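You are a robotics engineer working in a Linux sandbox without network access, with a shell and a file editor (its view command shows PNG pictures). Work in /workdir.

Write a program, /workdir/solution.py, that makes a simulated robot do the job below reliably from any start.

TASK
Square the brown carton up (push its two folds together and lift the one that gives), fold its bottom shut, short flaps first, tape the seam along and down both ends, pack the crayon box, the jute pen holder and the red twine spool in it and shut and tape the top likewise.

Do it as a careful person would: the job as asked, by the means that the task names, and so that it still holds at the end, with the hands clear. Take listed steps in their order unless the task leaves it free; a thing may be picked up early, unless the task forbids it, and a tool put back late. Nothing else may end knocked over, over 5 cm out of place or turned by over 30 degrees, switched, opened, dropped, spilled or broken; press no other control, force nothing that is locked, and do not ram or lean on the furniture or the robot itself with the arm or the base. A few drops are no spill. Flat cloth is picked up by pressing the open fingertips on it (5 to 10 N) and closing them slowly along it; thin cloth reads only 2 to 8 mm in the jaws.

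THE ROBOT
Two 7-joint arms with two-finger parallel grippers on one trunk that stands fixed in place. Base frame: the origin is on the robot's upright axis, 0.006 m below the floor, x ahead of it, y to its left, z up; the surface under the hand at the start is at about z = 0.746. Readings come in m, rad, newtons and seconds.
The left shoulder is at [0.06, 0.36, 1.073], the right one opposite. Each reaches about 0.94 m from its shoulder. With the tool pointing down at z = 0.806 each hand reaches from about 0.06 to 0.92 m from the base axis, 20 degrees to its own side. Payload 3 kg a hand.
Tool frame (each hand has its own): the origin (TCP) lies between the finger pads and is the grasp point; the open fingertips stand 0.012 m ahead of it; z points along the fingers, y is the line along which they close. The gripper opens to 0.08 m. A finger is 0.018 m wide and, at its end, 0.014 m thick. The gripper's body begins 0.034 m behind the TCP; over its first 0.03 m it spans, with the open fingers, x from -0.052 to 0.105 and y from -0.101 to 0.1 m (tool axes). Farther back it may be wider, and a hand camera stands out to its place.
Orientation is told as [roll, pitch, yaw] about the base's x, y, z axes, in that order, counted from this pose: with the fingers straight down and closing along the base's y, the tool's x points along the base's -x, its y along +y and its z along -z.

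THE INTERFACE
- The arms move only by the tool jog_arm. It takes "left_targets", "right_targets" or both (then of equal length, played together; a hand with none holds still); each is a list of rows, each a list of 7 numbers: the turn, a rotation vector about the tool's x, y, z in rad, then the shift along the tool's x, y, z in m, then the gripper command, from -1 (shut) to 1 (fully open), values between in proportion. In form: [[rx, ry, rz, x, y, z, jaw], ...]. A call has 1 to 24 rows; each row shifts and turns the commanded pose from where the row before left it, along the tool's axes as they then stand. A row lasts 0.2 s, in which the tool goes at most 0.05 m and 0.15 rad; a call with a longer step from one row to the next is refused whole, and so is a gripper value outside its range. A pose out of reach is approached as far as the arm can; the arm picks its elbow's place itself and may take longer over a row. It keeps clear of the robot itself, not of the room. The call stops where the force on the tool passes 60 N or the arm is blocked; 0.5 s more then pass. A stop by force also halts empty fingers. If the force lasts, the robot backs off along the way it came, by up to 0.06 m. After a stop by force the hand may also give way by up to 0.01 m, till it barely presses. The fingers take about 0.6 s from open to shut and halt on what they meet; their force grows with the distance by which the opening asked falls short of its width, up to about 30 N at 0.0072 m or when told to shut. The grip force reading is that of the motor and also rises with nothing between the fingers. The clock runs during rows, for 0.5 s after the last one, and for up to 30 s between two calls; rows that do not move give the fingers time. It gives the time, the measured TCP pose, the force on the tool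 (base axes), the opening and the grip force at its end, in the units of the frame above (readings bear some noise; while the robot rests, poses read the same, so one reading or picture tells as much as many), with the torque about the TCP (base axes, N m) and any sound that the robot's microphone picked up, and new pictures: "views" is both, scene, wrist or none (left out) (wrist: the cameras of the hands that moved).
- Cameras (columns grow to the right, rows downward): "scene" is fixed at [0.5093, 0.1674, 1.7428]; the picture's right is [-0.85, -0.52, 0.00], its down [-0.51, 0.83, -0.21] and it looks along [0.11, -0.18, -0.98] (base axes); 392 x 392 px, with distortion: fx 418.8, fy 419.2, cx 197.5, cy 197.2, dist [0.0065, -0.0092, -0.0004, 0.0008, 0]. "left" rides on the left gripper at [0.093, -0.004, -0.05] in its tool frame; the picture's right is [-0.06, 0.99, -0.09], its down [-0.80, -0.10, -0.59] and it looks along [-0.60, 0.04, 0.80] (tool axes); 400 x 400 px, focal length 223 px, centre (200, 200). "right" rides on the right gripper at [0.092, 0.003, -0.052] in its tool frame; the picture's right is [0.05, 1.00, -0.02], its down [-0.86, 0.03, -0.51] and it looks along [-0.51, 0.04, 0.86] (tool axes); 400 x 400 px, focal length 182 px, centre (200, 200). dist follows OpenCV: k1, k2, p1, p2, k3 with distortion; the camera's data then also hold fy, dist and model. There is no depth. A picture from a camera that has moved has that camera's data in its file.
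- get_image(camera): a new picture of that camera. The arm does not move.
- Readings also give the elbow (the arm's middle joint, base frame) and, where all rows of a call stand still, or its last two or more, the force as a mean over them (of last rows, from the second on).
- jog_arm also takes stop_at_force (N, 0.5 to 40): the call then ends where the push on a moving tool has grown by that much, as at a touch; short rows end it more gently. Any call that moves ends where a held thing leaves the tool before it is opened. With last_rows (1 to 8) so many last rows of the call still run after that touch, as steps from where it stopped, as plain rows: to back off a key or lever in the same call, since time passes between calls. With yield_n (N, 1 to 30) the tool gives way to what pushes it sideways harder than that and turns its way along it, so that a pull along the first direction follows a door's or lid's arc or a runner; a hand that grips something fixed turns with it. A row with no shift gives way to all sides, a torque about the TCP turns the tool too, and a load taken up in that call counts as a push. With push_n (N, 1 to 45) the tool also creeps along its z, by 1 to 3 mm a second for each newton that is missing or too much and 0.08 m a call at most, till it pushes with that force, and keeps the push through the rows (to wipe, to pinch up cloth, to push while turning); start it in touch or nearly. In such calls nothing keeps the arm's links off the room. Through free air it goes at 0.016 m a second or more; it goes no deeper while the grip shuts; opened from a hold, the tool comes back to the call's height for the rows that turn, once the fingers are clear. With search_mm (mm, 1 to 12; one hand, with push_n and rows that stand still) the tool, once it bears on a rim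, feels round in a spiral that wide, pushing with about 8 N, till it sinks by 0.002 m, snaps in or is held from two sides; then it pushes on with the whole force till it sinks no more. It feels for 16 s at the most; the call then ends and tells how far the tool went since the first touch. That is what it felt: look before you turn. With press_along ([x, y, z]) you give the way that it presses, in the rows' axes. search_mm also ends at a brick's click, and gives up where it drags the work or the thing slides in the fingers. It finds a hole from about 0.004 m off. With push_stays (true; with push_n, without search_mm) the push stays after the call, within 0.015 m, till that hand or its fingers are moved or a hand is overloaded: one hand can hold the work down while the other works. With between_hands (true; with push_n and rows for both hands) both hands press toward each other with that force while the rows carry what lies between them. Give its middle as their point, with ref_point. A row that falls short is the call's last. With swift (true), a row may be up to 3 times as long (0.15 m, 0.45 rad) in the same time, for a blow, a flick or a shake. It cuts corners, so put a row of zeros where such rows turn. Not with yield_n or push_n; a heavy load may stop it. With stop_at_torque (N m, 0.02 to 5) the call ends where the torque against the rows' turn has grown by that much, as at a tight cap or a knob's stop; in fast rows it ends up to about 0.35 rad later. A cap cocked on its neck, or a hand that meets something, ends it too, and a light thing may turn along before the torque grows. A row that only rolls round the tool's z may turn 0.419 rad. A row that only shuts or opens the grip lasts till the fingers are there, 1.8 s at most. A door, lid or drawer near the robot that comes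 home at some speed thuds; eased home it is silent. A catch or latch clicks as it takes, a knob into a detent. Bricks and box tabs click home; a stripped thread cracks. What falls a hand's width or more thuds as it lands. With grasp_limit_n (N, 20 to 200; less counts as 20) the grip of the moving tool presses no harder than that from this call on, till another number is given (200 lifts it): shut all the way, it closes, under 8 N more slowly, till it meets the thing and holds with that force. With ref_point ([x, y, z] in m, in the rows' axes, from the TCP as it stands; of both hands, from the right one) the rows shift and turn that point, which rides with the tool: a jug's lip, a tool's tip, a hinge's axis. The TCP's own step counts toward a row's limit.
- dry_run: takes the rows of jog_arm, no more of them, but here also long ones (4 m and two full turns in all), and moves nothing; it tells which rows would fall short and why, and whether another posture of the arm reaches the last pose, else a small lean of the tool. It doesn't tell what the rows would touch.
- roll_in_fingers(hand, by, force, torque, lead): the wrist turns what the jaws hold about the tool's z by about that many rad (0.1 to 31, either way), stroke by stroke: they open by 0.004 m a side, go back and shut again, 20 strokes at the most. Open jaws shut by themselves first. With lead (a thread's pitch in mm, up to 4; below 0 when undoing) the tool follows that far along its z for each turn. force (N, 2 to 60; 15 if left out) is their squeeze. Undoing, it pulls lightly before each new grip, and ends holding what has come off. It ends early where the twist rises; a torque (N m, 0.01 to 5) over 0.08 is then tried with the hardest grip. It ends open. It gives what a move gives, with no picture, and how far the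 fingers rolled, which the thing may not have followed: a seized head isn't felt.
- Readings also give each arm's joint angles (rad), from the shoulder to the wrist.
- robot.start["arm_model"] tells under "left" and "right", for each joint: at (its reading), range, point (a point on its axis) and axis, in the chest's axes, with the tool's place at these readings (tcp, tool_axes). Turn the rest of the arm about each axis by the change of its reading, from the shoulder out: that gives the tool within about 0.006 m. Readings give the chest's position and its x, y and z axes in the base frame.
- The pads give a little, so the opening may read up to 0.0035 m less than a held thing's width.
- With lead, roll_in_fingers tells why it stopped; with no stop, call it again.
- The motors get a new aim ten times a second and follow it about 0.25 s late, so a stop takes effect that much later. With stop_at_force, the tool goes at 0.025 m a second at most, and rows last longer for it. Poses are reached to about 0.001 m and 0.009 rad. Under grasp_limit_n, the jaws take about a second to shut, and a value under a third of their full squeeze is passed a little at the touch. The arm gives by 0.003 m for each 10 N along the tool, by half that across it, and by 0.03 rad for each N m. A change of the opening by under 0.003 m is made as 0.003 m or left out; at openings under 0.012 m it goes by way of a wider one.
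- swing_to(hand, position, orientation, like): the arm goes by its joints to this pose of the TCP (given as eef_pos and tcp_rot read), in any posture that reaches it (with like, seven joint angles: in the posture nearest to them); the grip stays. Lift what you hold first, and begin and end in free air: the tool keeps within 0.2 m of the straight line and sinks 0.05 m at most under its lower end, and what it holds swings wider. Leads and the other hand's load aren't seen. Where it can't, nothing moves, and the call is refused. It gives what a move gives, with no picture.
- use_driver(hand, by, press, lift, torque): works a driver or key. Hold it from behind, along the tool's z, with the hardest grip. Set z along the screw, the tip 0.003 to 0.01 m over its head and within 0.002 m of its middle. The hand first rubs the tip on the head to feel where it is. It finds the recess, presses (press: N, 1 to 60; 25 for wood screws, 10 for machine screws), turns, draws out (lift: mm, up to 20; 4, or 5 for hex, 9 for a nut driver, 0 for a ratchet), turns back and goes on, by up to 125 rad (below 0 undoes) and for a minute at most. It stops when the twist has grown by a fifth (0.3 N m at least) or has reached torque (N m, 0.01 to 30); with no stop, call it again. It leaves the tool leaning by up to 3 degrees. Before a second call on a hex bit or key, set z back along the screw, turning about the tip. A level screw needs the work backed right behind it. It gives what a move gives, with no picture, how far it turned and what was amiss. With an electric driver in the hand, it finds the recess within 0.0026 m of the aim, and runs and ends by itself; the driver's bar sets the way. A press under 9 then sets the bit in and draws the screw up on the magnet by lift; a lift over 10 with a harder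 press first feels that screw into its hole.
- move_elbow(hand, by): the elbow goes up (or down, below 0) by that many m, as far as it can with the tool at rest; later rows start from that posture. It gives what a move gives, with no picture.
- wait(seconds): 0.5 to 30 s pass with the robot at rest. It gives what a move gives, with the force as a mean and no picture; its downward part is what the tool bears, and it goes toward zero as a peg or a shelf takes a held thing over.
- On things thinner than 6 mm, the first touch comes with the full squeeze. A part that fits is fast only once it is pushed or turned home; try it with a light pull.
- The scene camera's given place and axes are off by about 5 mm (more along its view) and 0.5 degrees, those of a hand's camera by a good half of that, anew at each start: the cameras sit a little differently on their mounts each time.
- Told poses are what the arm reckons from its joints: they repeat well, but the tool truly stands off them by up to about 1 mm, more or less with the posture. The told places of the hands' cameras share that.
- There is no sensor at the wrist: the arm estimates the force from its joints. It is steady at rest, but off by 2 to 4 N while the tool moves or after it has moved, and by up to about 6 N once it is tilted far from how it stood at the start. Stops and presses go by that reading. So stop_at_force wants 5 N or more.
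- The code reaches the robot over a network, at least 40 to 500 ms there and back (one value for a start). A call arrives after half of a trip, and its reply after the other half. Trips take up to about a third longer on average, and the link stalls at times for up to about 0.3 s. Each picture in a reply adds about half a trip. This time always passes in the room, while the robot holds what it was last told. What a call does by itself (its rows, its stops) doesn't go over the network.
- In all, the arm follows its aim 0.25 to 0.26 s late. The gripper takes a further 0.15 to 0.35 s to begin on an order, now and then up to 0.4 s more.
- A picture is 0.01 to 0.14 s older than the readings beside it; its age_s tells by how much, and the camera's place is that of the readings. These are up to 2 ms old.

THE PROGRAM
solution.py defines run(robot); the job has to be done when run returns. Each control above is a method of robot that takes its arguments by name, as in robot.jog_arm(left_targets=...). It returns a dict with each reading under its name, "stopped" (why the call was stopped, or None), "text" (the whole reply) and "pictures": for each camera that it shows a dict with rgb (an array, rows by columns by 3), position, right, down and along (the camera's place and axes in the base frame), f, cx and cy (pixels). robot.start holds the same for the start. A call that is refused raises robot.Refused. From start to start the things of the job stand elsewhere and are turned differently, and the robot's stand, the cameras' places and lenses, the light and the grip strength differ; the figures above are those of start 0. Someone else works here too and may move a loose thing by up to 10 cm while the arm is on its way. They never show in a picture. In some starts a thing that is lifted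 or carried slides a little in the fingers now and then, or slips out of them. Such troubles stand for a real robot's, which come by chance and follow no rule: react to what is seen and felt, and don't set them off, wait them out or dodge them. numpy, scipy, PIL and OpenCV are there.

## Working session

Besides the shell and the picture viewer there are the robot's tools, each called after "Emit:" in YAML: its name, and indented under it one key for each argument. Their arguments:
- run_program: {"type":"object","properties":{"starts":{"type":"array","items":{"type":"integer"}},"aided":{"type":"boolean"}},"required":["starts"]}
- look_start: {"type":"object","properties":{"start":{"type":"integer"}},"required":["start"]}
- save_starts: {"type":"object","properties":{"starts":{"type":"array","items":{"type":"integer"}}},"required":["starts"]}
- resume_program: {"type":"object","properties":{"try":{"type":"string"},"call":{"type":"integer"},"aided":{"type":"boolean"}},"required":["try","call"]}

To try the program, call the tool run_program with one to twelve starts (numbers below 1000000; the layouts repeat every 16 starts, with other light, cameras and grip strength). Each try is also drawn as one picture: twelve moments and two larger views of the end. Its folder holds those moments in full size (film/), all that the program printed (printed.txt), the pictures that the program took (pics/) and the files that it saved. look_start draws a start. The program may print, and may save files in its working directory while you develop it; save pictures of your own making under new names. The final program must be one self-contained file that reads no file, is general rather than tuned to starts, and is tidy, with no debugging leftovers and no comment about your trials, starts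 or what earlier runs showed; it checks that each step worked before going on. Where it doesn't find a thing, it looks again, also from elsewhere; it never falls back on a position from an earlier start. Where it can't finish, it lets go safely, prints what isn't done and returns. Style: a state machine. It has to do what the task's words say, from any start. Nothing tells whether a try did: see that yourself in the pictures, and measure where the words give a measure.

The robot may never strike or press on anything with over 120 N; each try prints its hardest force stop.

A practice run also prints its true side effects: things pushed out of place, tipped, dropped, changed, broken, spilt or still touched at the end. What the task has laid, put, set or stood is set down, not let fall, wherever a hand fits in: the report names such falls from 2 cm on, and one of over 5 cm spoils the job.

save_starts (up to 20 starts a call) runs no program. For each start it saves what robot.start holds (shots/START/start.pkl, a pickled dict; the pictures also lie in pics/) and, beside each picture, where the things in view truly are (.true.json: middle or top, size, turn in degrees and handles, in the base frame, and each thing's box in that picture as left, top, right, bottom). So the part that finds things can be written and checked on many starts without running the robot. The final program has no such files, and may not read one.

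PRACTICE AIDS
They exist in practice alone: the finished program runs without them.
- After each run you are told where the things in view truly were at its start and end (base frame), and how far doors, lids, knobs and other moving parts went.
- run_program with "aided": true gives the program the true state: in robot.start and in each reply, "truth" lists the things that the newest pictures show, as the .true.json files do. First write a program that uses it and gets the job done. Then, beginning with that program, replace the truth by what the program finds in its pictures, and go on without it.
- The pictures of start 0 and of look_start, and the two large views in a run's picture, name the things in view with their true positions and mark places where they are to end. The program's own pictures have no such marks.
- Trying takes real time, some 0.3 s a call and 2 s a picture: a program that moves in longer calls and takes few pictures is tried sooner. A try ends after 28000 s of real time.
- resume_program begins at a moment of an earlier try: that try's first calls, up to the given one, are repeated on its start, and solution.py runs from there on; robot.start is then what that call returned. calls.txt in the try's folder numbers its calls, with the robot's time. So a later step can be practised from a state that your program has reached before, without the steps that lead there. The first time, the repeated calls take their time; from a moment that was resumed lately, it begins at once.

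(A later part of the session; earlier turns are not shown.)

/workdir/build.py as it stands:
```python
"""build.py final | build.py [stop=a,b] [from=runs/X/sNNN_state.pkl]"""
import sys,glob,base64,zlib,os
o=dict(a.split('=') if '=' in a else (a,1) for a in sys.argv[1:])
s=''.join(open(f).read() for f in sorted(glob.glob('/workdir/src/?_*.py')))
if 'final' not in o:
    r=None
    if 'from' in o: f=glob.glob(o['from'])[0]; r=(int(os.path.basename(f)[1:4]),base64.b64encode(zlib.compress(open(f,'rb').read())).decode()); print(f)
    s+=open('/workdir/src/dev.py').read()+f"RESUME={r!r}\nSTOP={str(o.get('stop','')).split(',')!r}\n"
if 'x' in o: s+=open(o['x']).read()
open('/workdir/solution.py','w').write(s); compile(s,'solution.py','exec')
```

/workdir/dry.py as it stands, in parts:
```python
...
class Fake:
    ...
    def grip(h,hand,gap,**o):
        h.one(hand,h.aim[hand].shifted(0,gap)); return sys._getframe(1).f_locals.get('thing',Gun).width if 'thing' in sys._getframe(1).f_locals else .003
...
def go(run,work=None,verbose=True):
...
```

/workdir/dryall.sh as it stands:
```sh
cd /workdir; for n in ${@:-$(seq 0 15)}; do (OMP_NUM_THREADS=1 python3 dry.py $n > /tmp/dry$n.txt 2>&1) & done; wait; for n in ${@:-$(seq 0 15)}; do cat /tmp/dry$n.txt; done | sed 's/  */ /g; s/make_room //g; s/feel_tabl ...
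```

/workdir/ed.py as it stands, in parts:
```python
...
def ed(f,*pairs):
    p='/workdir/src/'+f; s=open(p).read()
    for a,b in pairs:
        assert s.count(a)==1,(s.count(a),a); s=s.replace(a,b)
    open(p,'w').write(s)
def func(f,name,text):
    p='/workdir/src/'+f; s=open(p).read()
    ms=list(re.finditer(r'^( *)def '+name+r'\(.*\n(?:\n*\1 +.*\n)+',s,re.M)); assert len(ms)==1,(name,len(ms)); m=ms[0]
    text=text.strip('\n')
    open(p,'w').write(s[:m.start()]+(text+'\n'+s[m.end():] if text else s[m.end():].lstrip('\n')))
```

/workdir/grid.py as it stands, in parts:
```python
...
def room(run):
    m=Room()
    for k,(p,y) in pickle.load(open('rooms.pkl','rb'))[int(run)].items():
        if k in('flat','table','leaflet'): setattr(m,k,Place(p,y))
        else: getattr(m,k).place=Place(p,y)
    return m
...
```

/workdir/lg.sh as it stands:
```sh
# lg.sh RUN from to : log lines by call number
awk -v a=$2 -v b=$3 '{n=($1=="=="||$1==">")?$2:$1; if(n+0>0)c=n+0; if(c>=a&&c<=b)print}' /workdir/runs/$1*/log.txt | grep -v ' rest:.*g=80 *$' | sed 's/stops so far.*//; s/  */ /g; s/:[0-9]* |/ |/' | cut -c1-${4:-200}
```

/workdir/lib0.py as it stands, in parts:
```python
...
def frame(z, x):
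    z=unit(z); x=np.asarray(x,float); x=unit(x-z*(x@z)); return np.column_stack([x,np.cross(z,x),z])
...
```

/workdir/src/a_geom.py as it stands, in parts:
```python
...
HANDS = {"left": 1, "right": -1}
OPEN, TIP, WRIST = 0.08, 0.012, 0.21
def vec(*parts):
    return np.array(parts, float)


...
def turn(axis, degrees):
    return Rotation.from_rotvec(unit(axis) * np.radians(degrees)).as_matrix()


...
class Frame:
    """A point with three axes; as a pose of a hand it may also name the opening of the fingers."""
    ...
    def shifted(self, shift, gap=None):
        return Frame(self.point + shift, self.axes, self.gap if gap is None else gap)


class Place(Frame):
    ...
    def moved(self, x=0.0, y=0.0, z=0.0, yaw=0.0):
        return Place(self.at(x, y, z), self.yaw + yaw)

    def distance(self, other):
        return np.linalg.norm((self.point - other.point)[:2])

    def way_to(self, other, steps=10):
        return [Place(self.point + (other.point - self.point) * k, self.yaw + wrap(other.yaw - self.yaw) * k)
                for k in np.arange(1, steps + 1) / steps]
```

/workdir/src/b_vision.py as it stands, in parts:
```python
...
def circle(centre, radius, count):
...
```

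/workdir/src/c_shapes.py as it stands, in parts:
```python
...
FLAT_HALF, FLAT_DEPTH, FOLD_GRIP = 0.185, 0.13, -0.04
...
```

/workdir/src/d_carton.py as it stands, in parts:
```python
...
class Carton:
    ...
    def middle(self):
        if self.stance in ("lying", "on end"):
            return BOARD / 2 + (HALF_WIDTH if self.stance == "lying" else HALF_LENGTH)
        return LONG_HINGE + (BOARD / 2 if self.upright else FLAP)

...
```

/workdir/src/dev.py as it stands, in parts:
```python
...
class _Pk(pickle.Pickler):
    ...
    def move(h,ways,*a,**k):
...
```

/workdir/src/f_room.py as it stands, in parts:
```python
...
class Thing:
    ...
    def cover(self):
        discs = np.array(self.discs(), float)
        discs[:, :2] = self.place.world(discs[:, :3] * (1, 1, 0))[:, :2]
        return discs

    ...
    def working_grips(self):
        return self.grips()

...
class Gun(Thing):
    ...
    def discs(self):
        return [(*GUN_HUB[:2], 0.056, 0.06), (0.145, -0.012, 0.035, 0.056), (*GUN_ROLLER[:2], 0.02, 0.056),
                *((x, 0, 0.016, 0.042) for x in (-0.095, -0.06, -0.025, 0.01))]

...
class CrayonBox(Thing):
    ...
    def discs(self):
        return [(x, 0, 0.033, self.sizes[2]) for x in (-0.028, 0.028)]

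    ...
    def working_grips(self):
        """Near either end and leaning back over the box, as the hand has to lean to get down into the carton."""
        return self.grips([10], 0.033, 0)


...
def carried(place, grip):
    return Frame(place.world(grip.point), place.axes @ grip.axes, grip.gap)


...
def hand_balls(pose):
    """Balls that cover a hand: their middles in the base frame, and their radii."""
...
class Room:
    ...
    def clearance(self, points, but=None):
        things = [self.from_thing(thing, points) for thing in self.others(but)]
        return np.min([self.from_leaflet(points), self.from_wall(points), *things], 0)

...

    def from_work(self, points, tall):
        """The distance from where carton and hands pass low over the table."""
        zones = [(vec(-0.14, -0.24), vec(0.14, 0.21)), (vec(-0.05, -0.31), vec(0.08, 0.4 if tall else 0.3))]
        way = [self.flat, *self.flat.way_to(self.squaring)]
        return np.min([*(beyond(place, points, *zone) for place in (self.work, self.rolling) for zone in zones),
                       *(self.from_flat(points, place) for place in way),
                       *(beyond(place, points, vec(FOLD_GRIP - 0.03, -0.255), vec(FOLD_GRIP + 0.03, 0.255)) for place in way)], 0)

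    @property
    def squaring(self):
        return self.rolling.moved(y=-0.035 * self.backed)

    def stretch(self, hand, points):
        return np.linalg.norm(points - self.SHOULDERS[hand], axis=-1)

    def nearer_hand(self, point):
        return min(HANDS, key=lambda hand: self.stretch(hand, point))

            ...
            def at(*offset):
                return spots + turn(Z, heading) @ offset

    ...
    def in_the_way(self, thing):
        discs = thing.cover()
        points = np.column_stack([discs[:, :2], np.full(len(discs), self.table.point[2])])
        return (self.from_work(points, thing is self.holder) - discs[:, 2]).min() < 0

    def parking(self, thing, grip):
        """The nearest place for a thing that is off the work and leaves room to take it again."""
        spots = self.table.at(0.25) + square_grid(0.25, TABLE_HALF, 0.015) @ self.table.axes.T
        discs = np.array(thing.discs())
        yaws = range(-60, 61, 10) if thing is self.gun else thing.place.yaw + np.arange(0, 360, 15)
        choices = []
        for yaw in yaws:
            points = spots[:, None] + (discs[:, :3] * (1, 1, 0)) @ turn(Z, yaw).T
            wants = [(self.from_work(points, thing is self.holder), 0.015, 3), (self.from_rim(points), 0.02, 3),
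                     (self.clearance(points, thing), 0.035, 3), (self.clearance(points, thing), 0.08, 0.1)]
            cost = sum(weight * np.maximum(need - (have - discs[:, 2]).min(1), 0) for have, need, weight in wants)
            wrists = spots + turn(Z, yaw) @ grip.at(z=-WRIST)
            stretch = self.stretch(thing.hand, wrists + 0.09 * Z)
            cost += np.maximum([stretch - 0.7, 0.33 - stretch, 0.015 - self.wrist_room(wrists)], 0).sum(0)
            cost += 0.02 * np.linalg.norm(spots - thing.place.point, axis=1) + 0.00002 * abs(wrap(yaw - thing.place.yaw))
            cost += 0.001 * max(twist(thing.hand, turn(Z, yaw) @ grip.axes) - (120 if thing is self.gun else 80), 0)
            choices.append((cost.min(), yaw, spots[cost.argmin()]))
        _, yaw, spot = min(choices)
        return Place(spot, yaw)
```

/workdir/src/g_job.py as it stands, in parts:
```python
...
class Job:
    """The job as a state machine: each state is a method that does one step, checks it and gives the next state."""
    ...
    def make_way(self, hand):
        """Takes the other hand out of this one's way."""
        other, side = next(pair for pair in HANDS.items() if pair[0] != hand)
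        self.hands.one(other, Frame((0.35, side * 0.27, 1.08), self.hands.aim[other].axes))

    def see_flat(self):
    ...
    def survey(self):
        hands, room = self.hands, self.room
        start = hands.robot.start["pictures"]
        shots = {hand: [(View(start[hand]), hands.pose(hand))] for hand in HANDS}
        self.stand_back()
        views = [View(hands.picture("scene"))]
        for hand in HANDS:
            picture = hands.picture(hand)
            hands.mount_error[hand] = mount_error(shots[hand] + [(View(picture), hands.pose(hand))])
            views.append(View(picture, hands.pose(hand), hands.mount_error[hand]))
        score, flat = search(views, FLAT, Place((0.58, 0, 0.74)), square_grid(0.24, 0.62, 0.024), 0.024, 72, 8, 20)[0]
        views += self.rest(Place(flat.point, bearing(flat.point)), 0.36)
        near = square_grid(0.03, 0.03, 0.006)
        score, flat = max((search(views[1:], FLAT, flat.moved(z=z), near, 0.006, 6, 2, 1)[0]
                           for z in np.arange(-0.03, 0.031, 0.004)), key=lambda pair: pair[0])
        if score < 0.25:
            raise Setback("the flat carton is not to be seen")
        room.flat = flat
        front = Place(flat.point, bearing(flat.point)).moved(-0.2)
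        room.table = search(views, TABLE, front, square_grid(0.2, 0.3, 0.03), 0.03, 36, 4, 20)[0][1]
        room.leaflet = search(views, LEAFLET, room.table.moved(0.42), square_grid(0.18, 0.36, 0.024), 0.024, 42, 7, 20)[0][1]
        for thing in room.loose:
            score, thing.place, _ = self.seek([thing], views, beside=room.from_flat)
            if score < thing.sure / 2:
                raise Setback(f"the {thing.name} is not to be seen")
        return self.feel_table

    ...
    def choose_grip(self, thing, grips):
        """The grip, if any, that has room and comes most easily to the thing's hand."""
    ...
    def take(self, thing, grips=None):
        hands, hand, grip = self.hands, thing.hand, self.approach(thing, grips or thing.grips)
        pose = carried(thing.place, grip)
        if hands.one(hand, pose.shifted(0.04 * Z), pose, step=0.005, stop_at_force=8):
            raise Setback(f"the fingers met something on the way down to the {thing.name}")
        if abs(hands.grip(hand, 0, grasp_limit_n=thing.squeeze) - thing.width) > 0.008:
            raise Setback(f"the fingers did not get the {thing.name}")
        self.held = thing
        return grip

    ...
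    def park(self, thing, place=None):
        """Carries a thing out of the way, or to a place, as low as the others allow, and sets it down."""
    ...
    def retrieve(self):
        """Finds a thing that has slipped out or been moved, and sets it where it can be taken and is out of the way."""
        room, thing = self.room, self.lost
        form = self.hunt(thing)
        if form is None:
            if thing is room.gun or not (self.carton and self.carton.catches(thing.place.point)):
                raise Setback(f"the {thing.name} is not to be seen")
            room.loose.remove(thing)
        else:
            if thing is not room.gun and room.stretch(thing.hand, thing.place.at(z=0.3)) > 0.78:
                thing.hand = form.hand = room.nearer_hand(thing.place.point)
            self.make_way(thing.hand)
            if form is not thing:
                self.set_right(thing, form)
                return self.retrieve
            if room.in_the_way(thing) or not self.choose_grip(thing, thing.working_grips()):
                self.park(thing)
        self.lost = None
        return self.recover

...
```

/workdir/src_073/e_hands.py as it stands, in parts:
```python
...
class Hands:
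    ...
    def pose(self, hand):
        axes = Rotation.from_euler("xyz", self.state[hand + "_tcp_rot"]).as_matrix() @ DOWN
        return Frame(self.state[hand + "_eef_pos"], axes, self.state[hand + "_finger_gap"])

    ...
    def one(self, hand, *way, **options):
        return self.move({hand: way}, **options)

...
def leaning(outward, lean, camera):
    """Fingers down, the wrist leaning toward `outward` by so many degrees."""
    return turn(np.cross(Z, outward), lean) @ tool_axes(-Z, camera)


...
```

View /workdir/v/a.png

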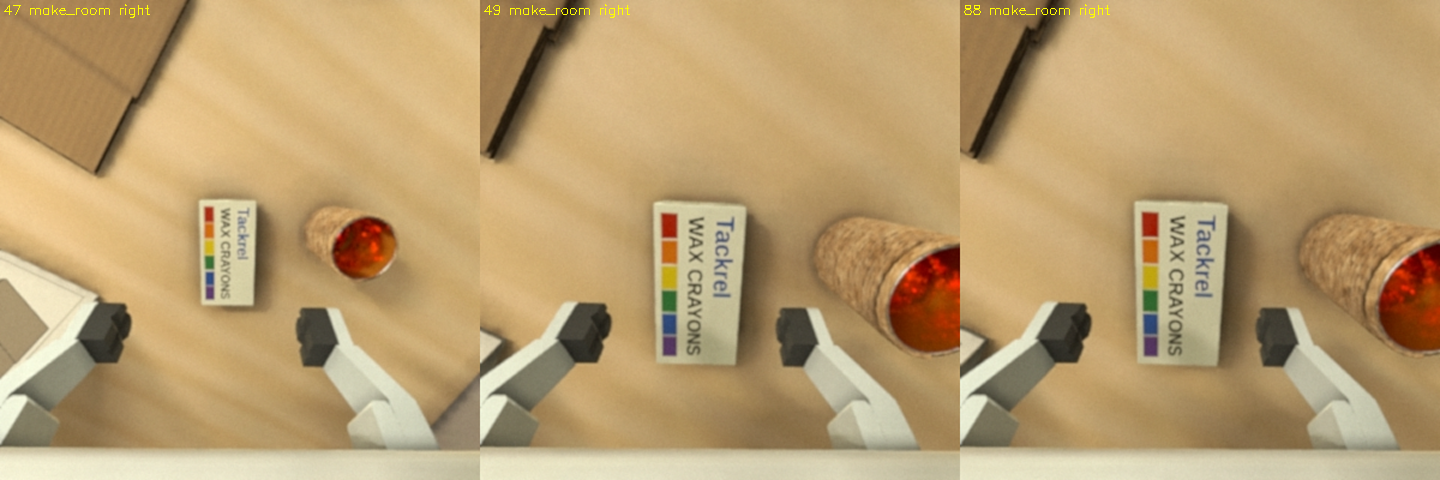

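```bash
cd /workdir && python3 - <<'E'
from ed import *
func('f_room.py','from_work','''
    def from_work(self, points, tall):
        """The distance from where carton and hands pass low over the table, also to take the gun and the crayon box."""
        way = [self.flat, *self.flat.way_to(self.squaring)]
        zones = [*product((self.work, self.rolling), [(-0.14, -0.24, 0.14, 0.21), (-0.05, -0.31, 0.08, 0.4 if tall else 0.3)]),
                 *product(way, [(-FLAT_DEPTH, -FLAT_HALF, FLAT_DEPTH, FLAT_HALF), (FOLD_GRIP - 0.03, -0.255, FOLD_GRIP + 0.03, 0.255)]),
                 *((low.place, (-0.05, -0.105, 0.05, 0.105)) for low in (self.gun, self.box) if tall and low in self.loose)]
        return np.min([beyond(place, points, *bounds) for place, bounds in zones], 0)
''')
func('f_room.py','beyond','''
def beyond(place, points, x0, y0, x1, y1):
    """The distance of points from an oblong that is given in a frame."""
    local = place.local(points)[..., :2]
    return np.linalg.norm(local - np.clip(local, (x0, y0), (x1, y1)), axis=-1)
''')
func('f_room.py','from_flat','''
    def from_flat(self, points):
        return beyond(self.flat, points, -FLAT_DEPTH, -FLAT_HALF, FLAT_DEPTH, FLAT_HALF)
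''')
ed('f_room.py',("""        discs = np.array(thing.discs())
        yaws""","""        discs, (balls, radii) = np.array(thing.discs()), hand_balls(grip)
        yaws"""),
("""            wrists = spots + turn(Z, yaw) @ grip.at(z=-WRIST)
""","""            cost += 3 * np.maximum(radii + 0.005 - self.clearance(spots[:, None] + balls @ turn(Z, yaw).T, thing), 0).max(1)
            wrists = spots + turn(Z, yaw) @ grip.at(z=-WRIST)
"""))
ed('g_job.py',("""        if hands.one(hand, pose.shifted(0.04 * Z), pose, step=0.005, stop_at_force=8):
""","""        if hands.one(hand, pose.shifted(0.04 * Z), pose, step=0.005, stop_at_force=8):
            self.lost = self.lost or thing
"""),
("""            if room.in_the_way(thing) or not self.choose_grip(thing, thing.working_grips()):
                self.park(thing)
""","""            for other in room.loose:
                if room.in_the_way(other) or (other is thing and not self.choose_grip(thing, thing.working_grips())):
                    self.park(other)
"""))
E
grep -n "beyond\|from_flat" src/*.py | cut -c1-120; time bash dryall.sh | cut -c1-330; cat dry.py
```

```text
src/f_room.py:164:def beyond(place, points, x0, y0, x1, y1):
src/f_room.py:220:    def from_flat(self, points):
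src/f_room.py:221:        return beyond(self.flat, points, -FLAT_DEPTH, -FLAT_HALF, FLAT_DEPTH, FLAT_HALF)
src/f_room.py:229:        return np.min([beyond(place, points, *bounds) for place, bounds in zones], 0)
src/f_room.py:253:                       self.from_flat(spots) - 0.02, self.from_rim(spots) - 0.02], 0)
src/g_job.py:130:            score, thing.place, _ = self.seek([thing], views, beside=room.from_flat)

# 0 work [554 -5 746]/-2; gun[ 502 -429 746]/-50; holder[694 387 746]/-3; spool[557 349 746]/-3; box[746 219 746]/-77;
# 1 work [544 0 746]/0; gun[ 533 -381 746]/-40; holder[509 444 746]/-2;
# 2 work [549 9 738]/-2; holder[687 364 738]/-5; spool[469 278 738]/-5; box[736 239 738]/-43;
# 3 work [580 4 734]/-8; gun[ 734 -328 734]/-30;
# 4 work [585 -15 726]/-8; gun[ 660 -423 726]/10; holder[507 262 726]/1;
# 5 work [539 0 742]/-6; gun[ 582 -511 742]/40; holder[473 275 742]/-3;
# 6 work [504 4 730]/-6; gun[ 441 -356 730]/-40; tape rq4=-1@lay_strip:18;
# 7 work [510 -10 734]/-10; gun[ 524 -362 734]/-10; holder[420 339 734]/-5; box[701 284 734]/77;
# 8 work [ 559 -265 734]/2; holder[ 453 -752 734]/-38; spool[ 742 -196 734]/-38; box[ 759 -343 734]/109; slide rq4=-5@slide:23; slide rbody=-52@rest:5 rq4=-5@rest:5 rq2=-5@rest:5; stand_up lsill=-22@roll_over:29; tip_on_end lsill=-28@roll_over:23; pack lwall=-0@make_way:3; pack lwall=-0@make_way:3 rsill=-29@approach:7; pack lwal
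# 9 work [454 44 742]/-4; gun[ 529 -502 742]/20; holder[601 379 742]/-5; spool[654 104 742]/-5; square lwall=-9@square:33 lsill=-1@square:33; stand_up lwall=-181@roll_over:23 lsill=-122@roll_over:23 lq3=-5@rest:5 lq2=-5@roll_over:23; fold_short lwall=-171@fold_short:14 lsill=-85@fold_short:14; turn_along lwall=-168@swivel:8 lsil
# 10 work [554 15 738]/-14; gun[ 697 -297 738]/-10;
# 11 work [565 -5 738]/-4; gun[ 688 -345 738]/20; holder[599 445 738]/4;
# 12 work [629 0 738]/-18; box[757 362 738]/84; holder[629 457 738]/4;
# 13 work [600 -20 742]/-12; holder[578 339 742]/-5; spool[713 342 742]/-5;
# 14 work [519 15 738]/0; gun[ 572 -359 738]/-10; stand_up lwall=-78@roll_over:23 lq2=-5@roll_over:23; fold_short lwall=-47@fold_short:14; turn_along lwall=-68@swivel:8; fold_long lwall=-41@fold_long:6; tape lwall=-68@tape:3 rq4=-1@lay_strip:18;
# 15 work [590 0 726]/-10; gun[ 666 -359 726]/10; spool[538 271 726]/-1;
"""dry.py RUN [v]: kinematic dry run of the real program from RUN's feel_table state; prints per-state worst IK error / clearances"""
import warnings;warnings.simplefilter('ignore')
import sys,glob,pickle,io,os,numpy as np
from kin import Arm
exec(''.join(open(f).read() for f in sorted(glob.glob('src/?_*.py'))))
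np.set_printoptions(precision=2,suppress=True,linewidth=170)
class _Un(pickle.Unpickler):
    def persistent_load(s,k): return globals()[k]
P=lambda p:f'{np.int32(p.point*1000)}/{p.yaw:.0f}'
class Fake:
    class Refused(Exception): pass
    def __init__(s):
        st=pickle.load(open('shots/0/start.pkl','rb')); s.arm={h:Arm(st,h) for h in HANDS}; s.base=st
        s.q={h:np.array(st[h+'_joint angles']) for h in HANDS}; s.cmd={h:s.arm[h].fk(s.q[h])[:2] for h in HANDS}; s.gap=dict.fromkeys(HANDS,.08); s.start=s.read(); s.worst={}; s.job=None
    def read(s):
        d=dict(s.base); d['stopped']=None; d['text']='heard: rip, snap'
        for h in HANDS:
            p,R=s.cmd[h]; d[h+'_eef_pos']=list(p); d[h+'_tcp_rot']=list(Rotation.from_matrix(R@DOWN).as_euler('xyz')); d[h+'_finger_gap']=s.gap[h]; d[h+'_joint angles']=list(s.q[h]); d[h+'_elbow']=list(s.arm[h].fk(s.q[h])[2][3])
        return d
    def balls(s,h):
        p,R,J,A=s.arm[h].fk(s.q[h]); c,r=hand_balls(Frame(p,R,s.gap[h])); w=J[5]; e=J[3]
        L=[e+(w-e)*k for k in np.linspace(0,1,6)]+[p-R[:,2]*.27]
        return np.vstack([c,L]),np.r_[r,[.07,.065,.06,.06,.06,.06,.05]]
    def note(s,k,v):
        f=sys._getframe(1)
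        while not isinstance(f.f_locals.get('self'),Job) or f.f_code.co_name in('through','roll','<lambda>','<genexpr>'): f=f.f_back
        if v<s.worst.get(k,(9,))[0]: s.worst[k]=(v,f'{f.f_code.co_name}:{f.f_lineno-f.f_code.co_firstlineno}')
    def check(s):
        B={h:s.balls(h) for h in HANDS}; m=s.job.room
        s.note('arms',(np.linalg.norm(B['left'][0][:,None]-B['right'][0],axis=2)-B['left'][1][:,None]-B['right'][1]).min())
        for h,(c,r) in B.items():
            s.note(h[0]+'leaf',(m.from_leaflet(c)-r).min()-.01); s.note(h[0]+'wall',(TABLE_HALF-m.table.local(c)[:,1]-r).min())
            _,_,J,Ax=s.arm[h].fk(s.q[h]); S=np.array([(0.075,0,.055),(0.095,-.05,.022),(.085,-.11,.022),(.052,-.18,.05)]); c5=m.table.local(J[5]-S[:,:1]*Ax[5]-S[:,1:2]*Ax[4])
            s.note(h[0]+'sill',(.54+.04*(c5[:,2]>1.13)-c5[:,1]-S[:,2]).min())
            s.note(h[0]+'body',(np.linalg.norm(c[:-4,:2],axis=1)-r[:-4]).min()-.07)
            q=s.q[h]; a=s.arm[h]; mm=np.minimum(q-a.lo,a.hi-q); s.note(f'{h[0]}q{mm.argmin()+1}',(mm.min()-.05)/10)
    def jog_arm(s,left_targets=None,right_targets=None,**k):
        for i in range(len(left_targets or right_targets)):
            for h,rows in(('left',left_targets),('right',right_targets)):
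                if not rows: continue
                r=rows[i]; p,R=s.cmd[h]; s.cmd[h]=(p+R@r[3:6],R@Rotation.from_rotvec(r[:3]).as_matrix()); s.gap[h]=(r[6]+1)*.04
                s.q[h],e=s.arm[h].ik(*s.cmd[h],s.q[h],null=0.02); s.note(h[0]+'IK',.002-e)
            s.check()
        d=s.read()
        if k.get('stop_at_force')==6: d['stopped']='as much as was asked'; d[h+'_eef_pos'][2]=d['left_eef_pos'][2]*0+d[h+'_eef_pos'][2]
        return d
    def dry_run(s,**k):
        (h,rows),=k.items(); h=h[:-8]; q=s.q[h]; p,R=s.cmd[h]
        for r in rows:
            p,R=p+R@r[3:6],R@Rotation.from_rotvec(r[:3]).as_matrix(); q,e=s.arm[h].follow(q,p,R,.02)
            if e>.004: return {'text':'fall short'}
        return {'text':''}
    def swing_to(s,hand,position,orientation,like):
        R=Rotation.from_euler('xyz',orientation).as_matrix()@DOWN; a=s.arm[hand]; q=s.q[hand]; nom=a.nom; a.nom=np.array(like)
        q,e=a.follow(q,np.array(position),R)
        for _ in range(12): q,e=a.ik(np.array(position),R,q,null=.3)
        a.nom=nom
        if e>.003: raise s.Refused
        s.q[hand]=q; s.cmd[hand]=(np.array(position),R); return s.read()
    def move_elbow(s,hand,by):
        a=s.arm[hand]; q=s.q[hand]; nom=a.nom
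        for _ in range(8):
            c=[]
            for d in(-1,1):
                a.nom=q+np.array([d,0,-d,0,0,0,0]); c.append(a.ik(*s.cmd[hand],q,null=.04)[0])
            q=max(c,key=lambda q:a.fk(q)[2][3][2])
        a.nom=nom; s.q[hand]=q; return s.read()
def see_flat(j): j.rest(j.flat_lookout() if hasattr(j,'flat_lookout') else Place(j.room.flat.point,j.room.flat.yaw/2),0.3); return 0
def mock():
    Job.see_thing=lambda *a:True; Job.lost_hold=lambda j:False
    globals()['search']=lambda v,sh,pl,*a,**k:[(1,pl)]
    Carton.fitted=lambda c,v:(1,c); Carton.tape_contrast=lambda c,v:np.ones(15)
    Hands.view=lambda *a:None
    def grip(h,hand,gap,**o):
        h.one(hand,h.aim[hand].shifted(0,gap)); return sys._getframe(1).f_locals.get('thing',Gun).width if 'thing' in sys._getframe(1).f_locals else .003
    Hands.grip=grip
    def pr(j,end,z,pitch): j.roll((end*.132,z,pitch),(end*.118,z,pitch)); return end*.118
    Job.press_roller=pr; Room.set_height=lambda *a:None
def go(run,work=None,verbose=True):
    f=sorted(x for x in glob.glob('runs/*/s0[01]*_feel_table.pkl') if int(x.split('start')[1].split('/')[0])%16==int(run) and x[5:8]>='049')
    R=Fake(); j=Job(R)
    if f: j.room=_Un(open(f[-1],'rb')).load()[1]['room']
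    else:
        for k,(p,y) in pickle.load(open('rooms.pkl','rb'))[int(run)].items():
            if k in('flat','table','leaflet'): setattr(j.room,k,Place(p,y))
            else: getattr(j.room,k).place=Place(p,y)
    R.job=j; m=j.room; m.backed=1; j.stand_back()
    print('\n#',run,end='')
    if 0: print(run,'table',P(m.table),'flat',P(m.flat),'leaf',P(m.leaflet),*[P(t.place) for t in m.loose])
    if work: m.choose_work_place=lambda:setattr(m,'work',Place((*work[:2],m.table.point[2]),work[2]))
    st=j.feel_table; tot=0
    for _ in range(30):
        R.worst={}; n=st.__name__; was=[t.place for t in(m.gun,m.holder,m.spool,m.box)]
        try: st=st()
        except Setback as e: print('  !!',n,e); break
        bad=[f'{k}={v*1000:.0f}@{w}' for k,(v,w) in R.worst.items() if v<0]; tot+=sum(min(v,0) for v,w in R.worst.values())
        if n=='feel_table': bad.append('work '+P(m.work))
        if n=='make_room': bad+=[t.name.split()[1]+P(t.place) for t,w in zip((m.gun,m.holder,m.spool,m.box),was) if t.place is not w]
        if bad and verbose: print('  ',n,*bad,end=';')
        if st is None: break
    return j
mock()
if __name__=='__main__':
    for r in sys.argv[1].split(','): go(r,*map(eval,sys.argv[2:]))
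real	0m52.122s
user	1m41.485s
sys	0m1.548s
```

```bash
cd /workdir && python3 build.py stop=stand_up
```

```text
(no output)
```

Emit:
run_program:
  starts: [8,9,35]
  aided: true

```text
start 8: the program ran to its end; ended at 222 s after 113 calls; force stops 0; side effects: none; picture: runs/078_start8/film.png
truly, at the start (base frame, m): brown carton middle [0.493, -0.445, 0.733], turned -132.0 degrees; crayon box middle [0.751, -0.341, 0.742], turned -10.0 degrees; brown carton inside top [0.458, -0.413, 0.81], turned -132.0 degrees; jute pen holder middle [0.569, -0.279, 0.765], turned 153.0 degrees; red twine spool middle [0.693, -0.146, 0.753], turned 11.0 degrees; brown carton back wall middle [0.392, -0.556, 0.742], turned to 178.0 degrees (shut 90.0, open 0.0); brown carton back bottom flap middle [0.324, -0.494, 0.742], turned to 0.0 degrees (shut 90.0, open 0.0); brown carton right wall middle [0.368, -0.582, 0.735], turned to 2.0 degrees (shut 90.0, open 0.0); brown carton right bottom flap middle [0.304, -0.523, 0.735], turned to -0.0 degrees (shut 90.0, open 0.0); brown carton back top flap middle [0.46, -0.617, 0.742], turned to 0.0 degrees (shut 90.0, open 0.0); brown carton right top flap middle [0.433, -0.64, 0.735], turned to -0.0 degrees (shut 90.0, open 0.0); brown carton front bottom flap middle [0.425, -0.383, 0.733], turned to 0.0 degrees (shut 90.0, open 0.0); brown carton left wall middle [0.516, -0.419, 0.739], turned to 2.0 degrees (shut 90.0, open 0.0); brown carton left bottom flap middle [0.451, -0.36, 0.739], turned to 0.0 degrees (shut 90.0, open 0.0); brown carton front top flap middle [0.56, -0.506, 0.733], turned to 0.0 degrees (shut 90.0, open 0.0); brown carton left top flap middle [0.581, -0.477, 0.739], turned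 to 0.0 degrees (shut 90.0, open 0.0)
truly, at the end (base frame, m): crayon box middle [0.759, -0.343, 0.742], turned 65.0 degrees; brown carton inside top [0.536, -0.281, 0.81], turned -170.0 degrees; jute pen holder middle [0.456, -0.751, 0.765], turned 153.0 degrees; red twine spool middle [0.733, -0.208, 0.753], turned 11.0 degrees; brown carton right wall middle [0.363, -0.361, 0.735], turned to 2.0 degrees (shut 90.0, open 0.0); brown carton back wall middle [0.398, -0.354, 0.742], turned to 178.0 degrees (shut 90.0, open 0.0); brown carton front bottom flap middle [0.528, -0.237, 0.733], turned to 0.0 degrees (shut 90.0, open 0.0); brown carton left bottom flap middle [0.564, -0.235, 0.739], turned to 0.0 degrees (shut 90.0, open 0.0); brown carton right bottom flap middle [0.347, -0.275, 0.736], turned to 0.1 degrees (shut 90.0, open 0.0); brown carton right top flap middle [0.379, -0.446, 0.735], turned to 0.0 degrees (shut 90.0, open 0.0); brown carton back bottom flap middle [0.381, -0.264, 0.742], turned to 0.0 degrees (shut 90.0, open 0.0); brown carton back top flap middle [0.414, -0.444, 0.742], turned to 0.0 degrees (shut 90.0, open 0.0); brown carton left wall middle [0.58, -0.321, 0.739], turned to 2.0 degrees (shut 90.0, open 0.0); brown carton left top flap middle [0.595, -0.407, 0.739], turned to 0.0 degrees (shut 90.0, open 0.0); brown carton front top flap middle [0.562, -0.417, 0.733], turned to -0.0 degrees (shut 90.0, open 0.0)
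truly, parts that move: brown carton back wall turns from 90 (shut) to 0 (open) degrees: 178 at the start, 178 to 178 on the way, 178 at the end; brown carton back bottom flap turns from 90 (shut) to 0 (open) degrees: 0 at the start, 0 to 0 on the way, 0 at the end; brown carton right wall turns from 90 (shut) to 0 (open) degrees: 2 at the start, 2 to 2 on the way, 2 at the end; brown carton right bottom flap turns from 90 (shut) to 0 (open) degrees: -0 at the start, -0 to 0.1 on the way, 0.1 at the end; brown carton back top flap turns from 90 (shut) to 0 (open) degrees: 0 at the start, 0 to 0 on the way, 0 at the end; brown carton right top flap turns from 90 (shut) to 0 (open) degrees: -0 at the start, -0 to -0 on the way, 0 at the end; brown carton front bottom flap turns from 90 (shut) to 0 (open) degrees: 0 at the start, 0 to 0 on the way, 0 at the end; brown carton left wall turns from 90 (shut) to 0 (open) degrees: 2 at the start, 2 to 2 on the way, 2 at the end

start 9: the program ran to its end; ended at 165 s after 77 calls; force stops 0; side effects: none; picture: runs/078_start9/film.png
truly, at the start (base frame, m): brown carton middle [0.494, -0.051, 0.743], turned -87.0 degrees; crayon box middle [0.675, 0.24, 0.754], turned -153.0 degrees; brown carton inside top [0.447, -0.053, 0.82], turned -87.0 degrees; jute pen holder middle [0.54, 0.223, 0.777], turned 162.0 degrees; red twine spool middle [0.486, 0.124, 0.763], turned -13.0 degrees; carton leaflet middle [0.833, -0.125, 0.874], turned -95.0 degrees; brown carton back top flap middle [0.594, -0.195, 0.752], turned to 0.0 degrees (shut 90.0, open 0.0); brown carton front top flap middle [0.585, -0.045, 0.743], turned to 0.0 degrees (shut 90.0, open 0.0); brown carton back wall middle [0.503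, -0.2, 0.752], turned to 178.0 degrees (shut 90.0, open 0.0); brown carton left top flap middle [0.579, -0.01, 0.75], turned to 0.0 degrees (shut 90.0, open 0.0); brown carton right wall middle [0.505, -0.236, 0.746], turned to 2.0 degrees (shut 90.0, open 0.0); brown carton left wall middle [0.492, -0.016, 0.75], turned to 2.0 degrees (shut 90.0, open 0.0); brown carton back bottom flap middle [0.412, -0.206, 0.752], turned to 0.0 degrees (shut 90.0, open 0.0); red tape gun middle [0.536, -0.422, 0.77], turned 64.0 degrees; brown carton right bottom flap middle [0.417, -0.24, 0.746], turned to -0.0 degrees (shut 90.0, open 0.0); brown carton front bottom flap middle [0.403, -0.056, 0.743], turned to 0.0 degrees (shut 90.0, open 0.0)
truly, at the end (base frame, m): brown carton middle [0.459, 0.058, 0.743], turned -94.0 degrees; crayon box middle [0.675, 0.24, 0.754], turned -153.0 degrees; brown carton inside top [0.412, 0.061, 0.82], turned -94.0 degrees; jute pen holder middle [0.604, 0.377, 0.777], turned 162.0 degrees; red twine spool middle [0.653, 0.108, 0.763], turned -14.0 degrees; brown carton back wall middle [0.456, -0.003, 0.884], turned to 114.0 degrees (shut 90.0, open 0.0); brown carton back bottom flap middle [0.364, 0.003, 0.884], turned to 0.0 degrees (shut 90.0, open 0.0); brown carton back top flap middle [0.547, -0.009, 0.884], turned to 0.0 degrees (shut 90.0, open 0.0); brown carton right wall middle [0.45, -0.084, 0.813], turned to 66.0 degrees (shut 90.0, open 0.0); brown carton right bottom flap middle [0.363, -0.079, 0.813], turned to -0.0 degrees (shut 90.0, open 0.0); brown carton right top flap middle [0.538, -0.09, 0.813], turned to 0.0 degrees (shut 90.0, open 0.0); brown carton left wall middle [0.465, 0.139, 0.814], turned to 66.0 degrees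 (shut 90.0, open 0.0); brown carton left bottom flap middle [0.377, 0.144, 0.814], turned to 0.0 degrees (shut 90.0, open 0.0); brown carton left top flap middle [0.552, 0.133, 0.814], turned to 0.0 degrees (shut 90.0, open 0.0); brown carton front bottom flap middle [0.368, 0.064, 0.743], turned to 0.1 degrees (shut 90.0, open 0.0); brown carton front top flap middle [0.551, 0.052, 0.743], turned to 0.1 degrees (shut 90.0, open 0.0)
truly, parts that move: brown carton back top flap turns from 90 (shut) to 0 (open) degrees: 0 at the start, 0 to 0 on the way, 0 at the end; brown carton front top flap turns from 90 (shut) to 0 (open) degrees: 0 at the start, 0 to 0.1 on the way, 0.1 at the end; brown carton back wall turns from 90 (shut) to 0 (open) degrees: 178 at the start, 88.2 to 178 on the way, 114 at the end; brown carton left top flap turns from 90 (shut) to 0 (open) degrees: 0 at the start, 0 to 0 on the way, 0 at the end; brown carton right wall turns from 90 (shut) to 0 (open) degrees: 2 at the start, 2 to 91.8 on the way, 66 at the end; brown carton left wall turns from 90 (shut) to 0 (open) degrees: 2 at the start, 2 to 91.8 on the way, 66 at the end; brown carton back bottom flap turns from 90 (shut) to 0 (open) degrees: 0 at the start, 0 to 0 on the way, 0 at the end; brown carton right bottom flap turns from 90 (shut) to 0 (open) degrees: -0 at the start, -0 to -0 on the way, -0 at the end

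start 35: the program ran to its end; ended at 102 s after 49 calls; force stops 0; side effects: none; picture: runs/078_start35/film.png
truly, at the start (base frame, m): brown carton middle [0.631, 0.188, 0.739], turned -56.0 degrees; crayon box middle [0.754, 0.366, 0.748], turned -105.0 degrees; brown carton inside top [0.592, 0.161, 0.815], turned -56.0 degrees; jute pen holder middle [0.522, 0.391, 0.77], turned -63.0 degrees; red twine spool middle [0.594, 0.473, 0.758], turned 173.0 degrees; brown carton back bottom flap middle [0.64, 0.012, 0.748], turned to 0.0 degrees (shut 90.0, open 0.0); brown carton right bottom flap middle [0.663, -0.014, 0.741], turned to -0.0 degrees (shut 90.0, open 0.0); brown carton back wall middle [0.715, 0.064, 0.748], turned to 178.0 degrees (shut 90.0, open 0.0); brown carton front bottom flap middle [0.555, 0.136, 0.739], turned to 0.0 degrees (shut 90.0, open 0.0); brown carton back top flap middle [0.791, 0.116, 0.748], turned to 0.0 degrees (shut 90.0, open 0.0); brown carton left bottom flap middle [0.539, 0.167, 0.745], turned to 0.0 degrees (shut 90.0, open 0.0); red tape gun middle [0.72, -0.248, 0.766], turned -38.0 degrees; brown carton left wall middle [0.611, 0.217, 0.745], turned to 2.0 degrees (shut 90.0, open 0.0); brown carton front top flap middle [0.706, 0.239, 0.739], turned to 0.0 degrees (shut 90.0, open 0.0); carton leaflet middle [0.999, -0.005, 0.869], turned -78.0 degrees; brown carton left top flap middle [0.683, 0.266, 0.745], turned to 0.0 degrees (shut 90.0, open 0.0)
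truly, at the end (base frame, m): brown carton middle [0.58, -0.002, 0.739], turned -97.0 degrees; brown carton inside top [0.534, 0.004, 0.815], turned -97.0 degrees; jute pen holder middle [0.522, 0.391, 0.77], turned -63.0 degrees; red twine spool middle [0.594, 0.473, 0.758], turned 173.0 degrees; brown carton back wall middle [0.574, -0.051, 0.884], turned to 109.2 degrees (shut 90.0, open 0.0); brown carton back bottom flap middle [0.483, -0.039, 0.884], turned to 0.0 degrees (shut 90.0, open 0.0); brown carton back top flap middle [0.665, -0.063, 0.884], turned to 0.0 degrees (shut 90.0, open 0.0); brown carton right wall middle [0.563, -0.138, 0.811], turned to 70.8 degrees (shut 90.0, open 0.0); brown carton right bottom flap middle [0.476, -0.126, 0.811], turned to -0.0 degrees (shut 90.0, open 0.0); brown carton right top flap middle [0.65, -0.149, 0.811], turned to -0.0 degrees (shut 90.0, open 0.0); brown carton left wall middle [0.591, 0.084, 0.812], turned to 70.8 degrees (shut 90.0, open 0.0); brown carton left bottom flap middle [0.505, 0.095, 0.812], turned to 0.0 degrees (shut 90.0, open 0.0); brown carton left top flap middle [0.678, 0.073, 0.812], turned to 0.0 degrees (shut 90.0, open 0.0); brown carton front bottom flap middle [0.49, 0.009, 0.739], turned to 0.1 degrees (shut 90.0, open 0.0); brown carton front top flap middle [0.671, -0.014, 0.739], turned to 0.3 degrees (shut 90.0, open 0.0); red tape gun middle [0.782, -0.334, 0.766], turned -30.0 degrees
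truly, parts that move: brown carton back bottom flap turns from 90 (shut) to 0 (open) degrees: 0 at the start, 0 to 0 on the way, 0 at the end; brown carton right bottom flap turns from 90 (shut) to 0 (open) degrees: -0 at the start, -0 to -0 on the way, -0 at the end; brown carton back wall turns from 90 (shut) to 0 (open) degrees: 178 at the start, 86.1 to 178 on the way, 109.2 at the end; brown carton front bottom flap turns from 90 (shut) to 0 (open) degrees: 0 at the start, 0 to 0.1 on the way, 0.1 at the end; brown carton back top flap turns from 90 (shut) to 0 (open) degrees: 0 at the start, 0 to 0 on the way, 0 at the end; brown carton left bottom flap turns from 90 (shut) to 0 (open) degrees: 0 at the start, 0 to 0 on the way, 0 at the end; brown carton left wall turns from 90 (shut) to 0 (open) degrees: 2 at the start, 2 to 93.9 on the way, 70.8 at the end; brown carton front top flap turns from 90 (shut) to 0 (open) degrees: 0 at the start, 0 to 0.3 on the way, 0.3 at the end
```

```bash
cd /workdir && bash lg.sh 078_start35 32 42 200;  bash lg.sh 078_start9 60 70 200; bash lg.sh 078_start8 56 113 200 | grep -v "let_go\|retrace\|^=="
```

```text
 > 32 see_flat 673,121,737/34.2
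 33 slide | l 554,227,779 F=1,-1,1 g=80 | r 727,-29,779 F=0,0,-1 g=80 
 34 slide | l 559,219,757 e=-1,3,0 r=1 F=-5,10,4 g=80 | r 723,-23,758 e=3,-5,1 r=0 F=5,-8,-1 g=80 carton:633,184,739/-55 wall:719,61,748/0
 36 slide | l 557,129,853 F=0,-1,1 g=80 | r 513,-178,855 F=0,0,-1 g=80 carton:588,44,739/-97 wall:568,-104,748/0
== 36 slide t=70 LW=2
 > 41 see_flat 577,-30,737/-7.1
== 41 square t=74 LW=2
 42 square | l 601,171,751 F=1,-1,3 g=40 | r 557,-183,761 F=0,-1,1 g=80 
 > 60 see_flat 496,-126,741/3.2
 61 slide | l 448,26,783 F=-1,1,0 g=80 | r 464,-283,784 F=0,0,1 g=79 
 62 slide | l 449,18,760 e=0,5,-1 r=1 F=0,12,-2 g=80 | r 465,-273,761 e=1,-3,0 r=0 F=1,-11,-1 g=80 
 64 slide | l 423,167,858 F=0,2,-1 g=80 | r 402,-141,858 F=1,0,1 g=79 wall:450,-65,752/0
== 64 slide t=130 LW=2
 65 rest | l 329,168,1042 F=0,1,-1 g=80 | r 319,-138,1041 F=1,0,1 g=79 
 > 69 see_flat 453,10,741/-4.0
== 69 square t=135 LW=2
 70 square | l 467,211,755 F=-1,0,0 g=40 | r 443,-144,766 F=0,0,1 g=79 
 > 60 see_flat 442,-500,731/-42.0
 61 make_way | l 350,270,1080 F=-1,-1,0 g=80 
 62 slide | r 309,-589,773 F=1,2,2 g=80 
 63 slide | r 315,-581,749 e=-3,-2,2 r=1 F=-5,-4,9 g=80 wall:395,-552,741/0
 64 slide | r 309,-469,848 F=2,0,1 g=80 wall:397,-450,742/0
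 > 69 see_flat 457,-406,731/-54.2
 70 make_way | l 349,270,1080 F=0,0,1 g=80 
 71 slide | r 309,-464,774 F=0,4,2 g=80 
 72 slide | r 317,-458,749 e=-2,-2,2 r=1 F=-4,0,6 g=80 wall:404,-446,741/0
 73 slide | r 308,-344,848 F=1,2,-1 g=80 wall:398,-354,742/0
 > 78 see_flat 471,-340,731/-79.2
!! slide: the flat carton does not lie where it should
 > 85 see_flat 471,-340,731/-79.2
 86 make_way | l 350,270,1080 F=1,-2,0 g=80 
 87 slide | r 279,-371,1017 e=-32,-41,244 r=80 F=1,2,1 g=80 
!! slide: the right hand fell short
 > 96 see_flat 471,-340,731/-79.2
 97 make_way | l 350,269,1080 F=-2,-2,0 g=80 
 98 slide | r 279,-372,1016 e=-32,-42,243 r=81 F=1,1,-1 g=80 
!! slide: the right hand fell short
 > 107 see_flat 471,-340,731/-79.2
 108 make_way | l 350,270,1080 F=-1,-3,0 g=80 
 109 slide | r 280,-371,1016 e=-32,-41,243 r=80 F=1,0,0 g=80 
!! slide: the right hand fell short
!! Not done: squaring the carton, shutting and taping the bottom, packing the crayon box, packing the twine spool, packing the pen holder, shutting and taping the top
```

```bash
cd /workdir && python3 - <<'E'
from ed import *
func('f_room.py','from_work','''
    def from_work(self, points, tall):
        """The distance from where carton and hands pass low over the table, also to take the gun and the crayon box."""
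        zones = [*product((self.work, self.rolling), [(-0.14, -0.24, 0.14, 0.21), (-0.05, -0.31, 0.08, 0.4 if tall else 0.3)]),
                 *((low.place, (-0.05, -0.105, 0.05, 0.105)) for low in (self.gun, self.box) if tall and low in self.loose)]
        for _, x, way in self.slides():
            zones += product(way, [(-FLAT_DEPTH, -FLAT_HALF, FLAT_DEPTH, FLAT_HALF), (x - 0.03, -0.255, x + 0.03, 0.255)])
        return np.min([beyond(place, points, *bounds) for place, bounds in zones], 0)

    def slides(self):
        """How the flat carton gets to where it is squared: which hands, at what x on its folds, through which places.

        While only one hand reaches, that one pushes it on, and steers it by pushing off the middle."""
        flat, goal = self.flat, self.squaring
        for _ in range(4):
            if all(self.stretch(hand, flat.at(FOLD_GRIP, side * 0.125, 0.22)) < 0.79 for hand, side in HANDS.items()):
                break
            hand, yaw = self.nearer_hand(flat.point), np.clip(goal.yaw - flat.yaw, -25, 25)
            way = [flat, *flat.way_to(flat.moved(yaw=yaw / 2).moved(y=-0.07 * HANDS[hand], yaw=yaw / 2))]
            yield [hand], -HANDS[hand] * yaw / 280, way
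            flat = way[-1]
        yield list(HANDS), FOLD_GRIP, [flat, *flat.way_to(goal)]
''')
func('g_job.py','slide','''
    def slide(self):
        """The hands slide the flat carton by its folds to where it is squared."""
        room = self.room
        if self.see_flat() > 0.03:
            return self.make_room
        if room.flat.distance(room.squaring) < 0.012 and abs(room.flat.yaw - room.squaring.yaw) < 3:
            return self.square
        used, x, way = next(room.slides())
        if len(used) == 1:
            self.make_way(used[0])

        def hold(side, off, height):
            axes = leaning(side * Y, 7, -X)
            return Frame(vec(x, side * (FLAT_HALF + off), height) - axes @ (0, side * OPEN / 2, TIP), axes, OPEN)

        def through(*stations, **pace):
            self.hands.move({hand: [carried(place, hold(HANDS[hand], *how)) for place, *how in stations] for hand in used}, **pace)

        through((way[0], 0.008, 0.13), (way[0], 0.008, 0.025))
        through((way[0], 0.008, 0.002), (way[0], -0.004, 0.002), step=0.005)
        through(*((place, -0.004, 0.002) for place in way[1:]), (way[-1], 0.008, 0.006), (way[-1], 0.008, 0.1),
                step=0.015, spin=0.08)
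        room.flat = way[-1]
        return self.slide
''')
E
bash dryall.sh 8; python3 build.py
```

```text
# 8 work [ 559 -265 734]/2; gun[ 233 -787 734]/-50; holder[ 249 -647 734]/-38; spool[ 745 -216 734]/-38; box[ 815 -368 734]/140; stand_up lsill=-22@roll_over:29; tip_on_end lsill=-27@roll_over:23; pack rsill=-23@approach:7; tape rleaf=-24@lay_strip:8;
```

```bash
cd /workdir && cat > map.py <<'E'
import sys,dry,cv2,numpy as np
from dry import *
n=sys.argv[1]
was={}
ft=Job.feel_table
def f(j): was.update({t.name:t.cover() for t in j.room.loose}); was['flat']=j.room.flat; return ft(j)
f.__name__='feel_table'; Job.feel_table=f
snap={}
sq=Job.slide
def g(j):
    if not snap: snap.update({t.name:t.cover() for t in j.room.loose}); snap['way']=[w for _,_,w in j.room.slides()]
    return sq(j)
g.__name__='slide'; Job.slide=g
j=go(n); m=j.room
im=np.full((750,1000,3),255,np.uint8); S=600
px=lambda p:(int(350-p[1]*S),int(700-p[0]*S))
def poly(pl,x0,y0,x1,y1,c): cv2.polylines(im,[np.int32([px(pl.at(x,y)) for x,y in((x0,y0),(x1,y0),(x1,y1),(x0,y1))])],True,c,1)
poly(m.table,0,-.615,.79,.615,(0,0,0)); poly(m.leaflet,0,-.21,.193,.21,(0,150,0)); poly(m.work,-.112,-.077,.112,.077,(255,0,0)); poly(m.rolling,-.112,-.077,.112,.077,(255,150,0))
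for w in snap.pop('way'):
    for p in(w[0],w[-1]): poly(p,-.13,-.185,.13,.185,(150,150,150))
was.pop('flat')
for d,c in((was,(180,180,255)),(snap,(0,0,255))):
    for k,v in d.items():
        for q in v: cv2.circle(im,px(q),int(q[2]*S),c,1)
        cv2.putText(im,k.split()[1],px(v[0]),0,.4,c)
for h,s in m.SHOULDERS.items(): cv2.circle(im,px(s),8,(0,0,0),-1); cv2.circle(im,px(s),int(.78*S),(220,220,220),1); cv2.circle(im,px(s),int(.3*S),(220,220,220),1)
cv2.imwrite('v/a.png',im)
E
python3 map.py 8 >/dev/null
```

```text
(no output)
```

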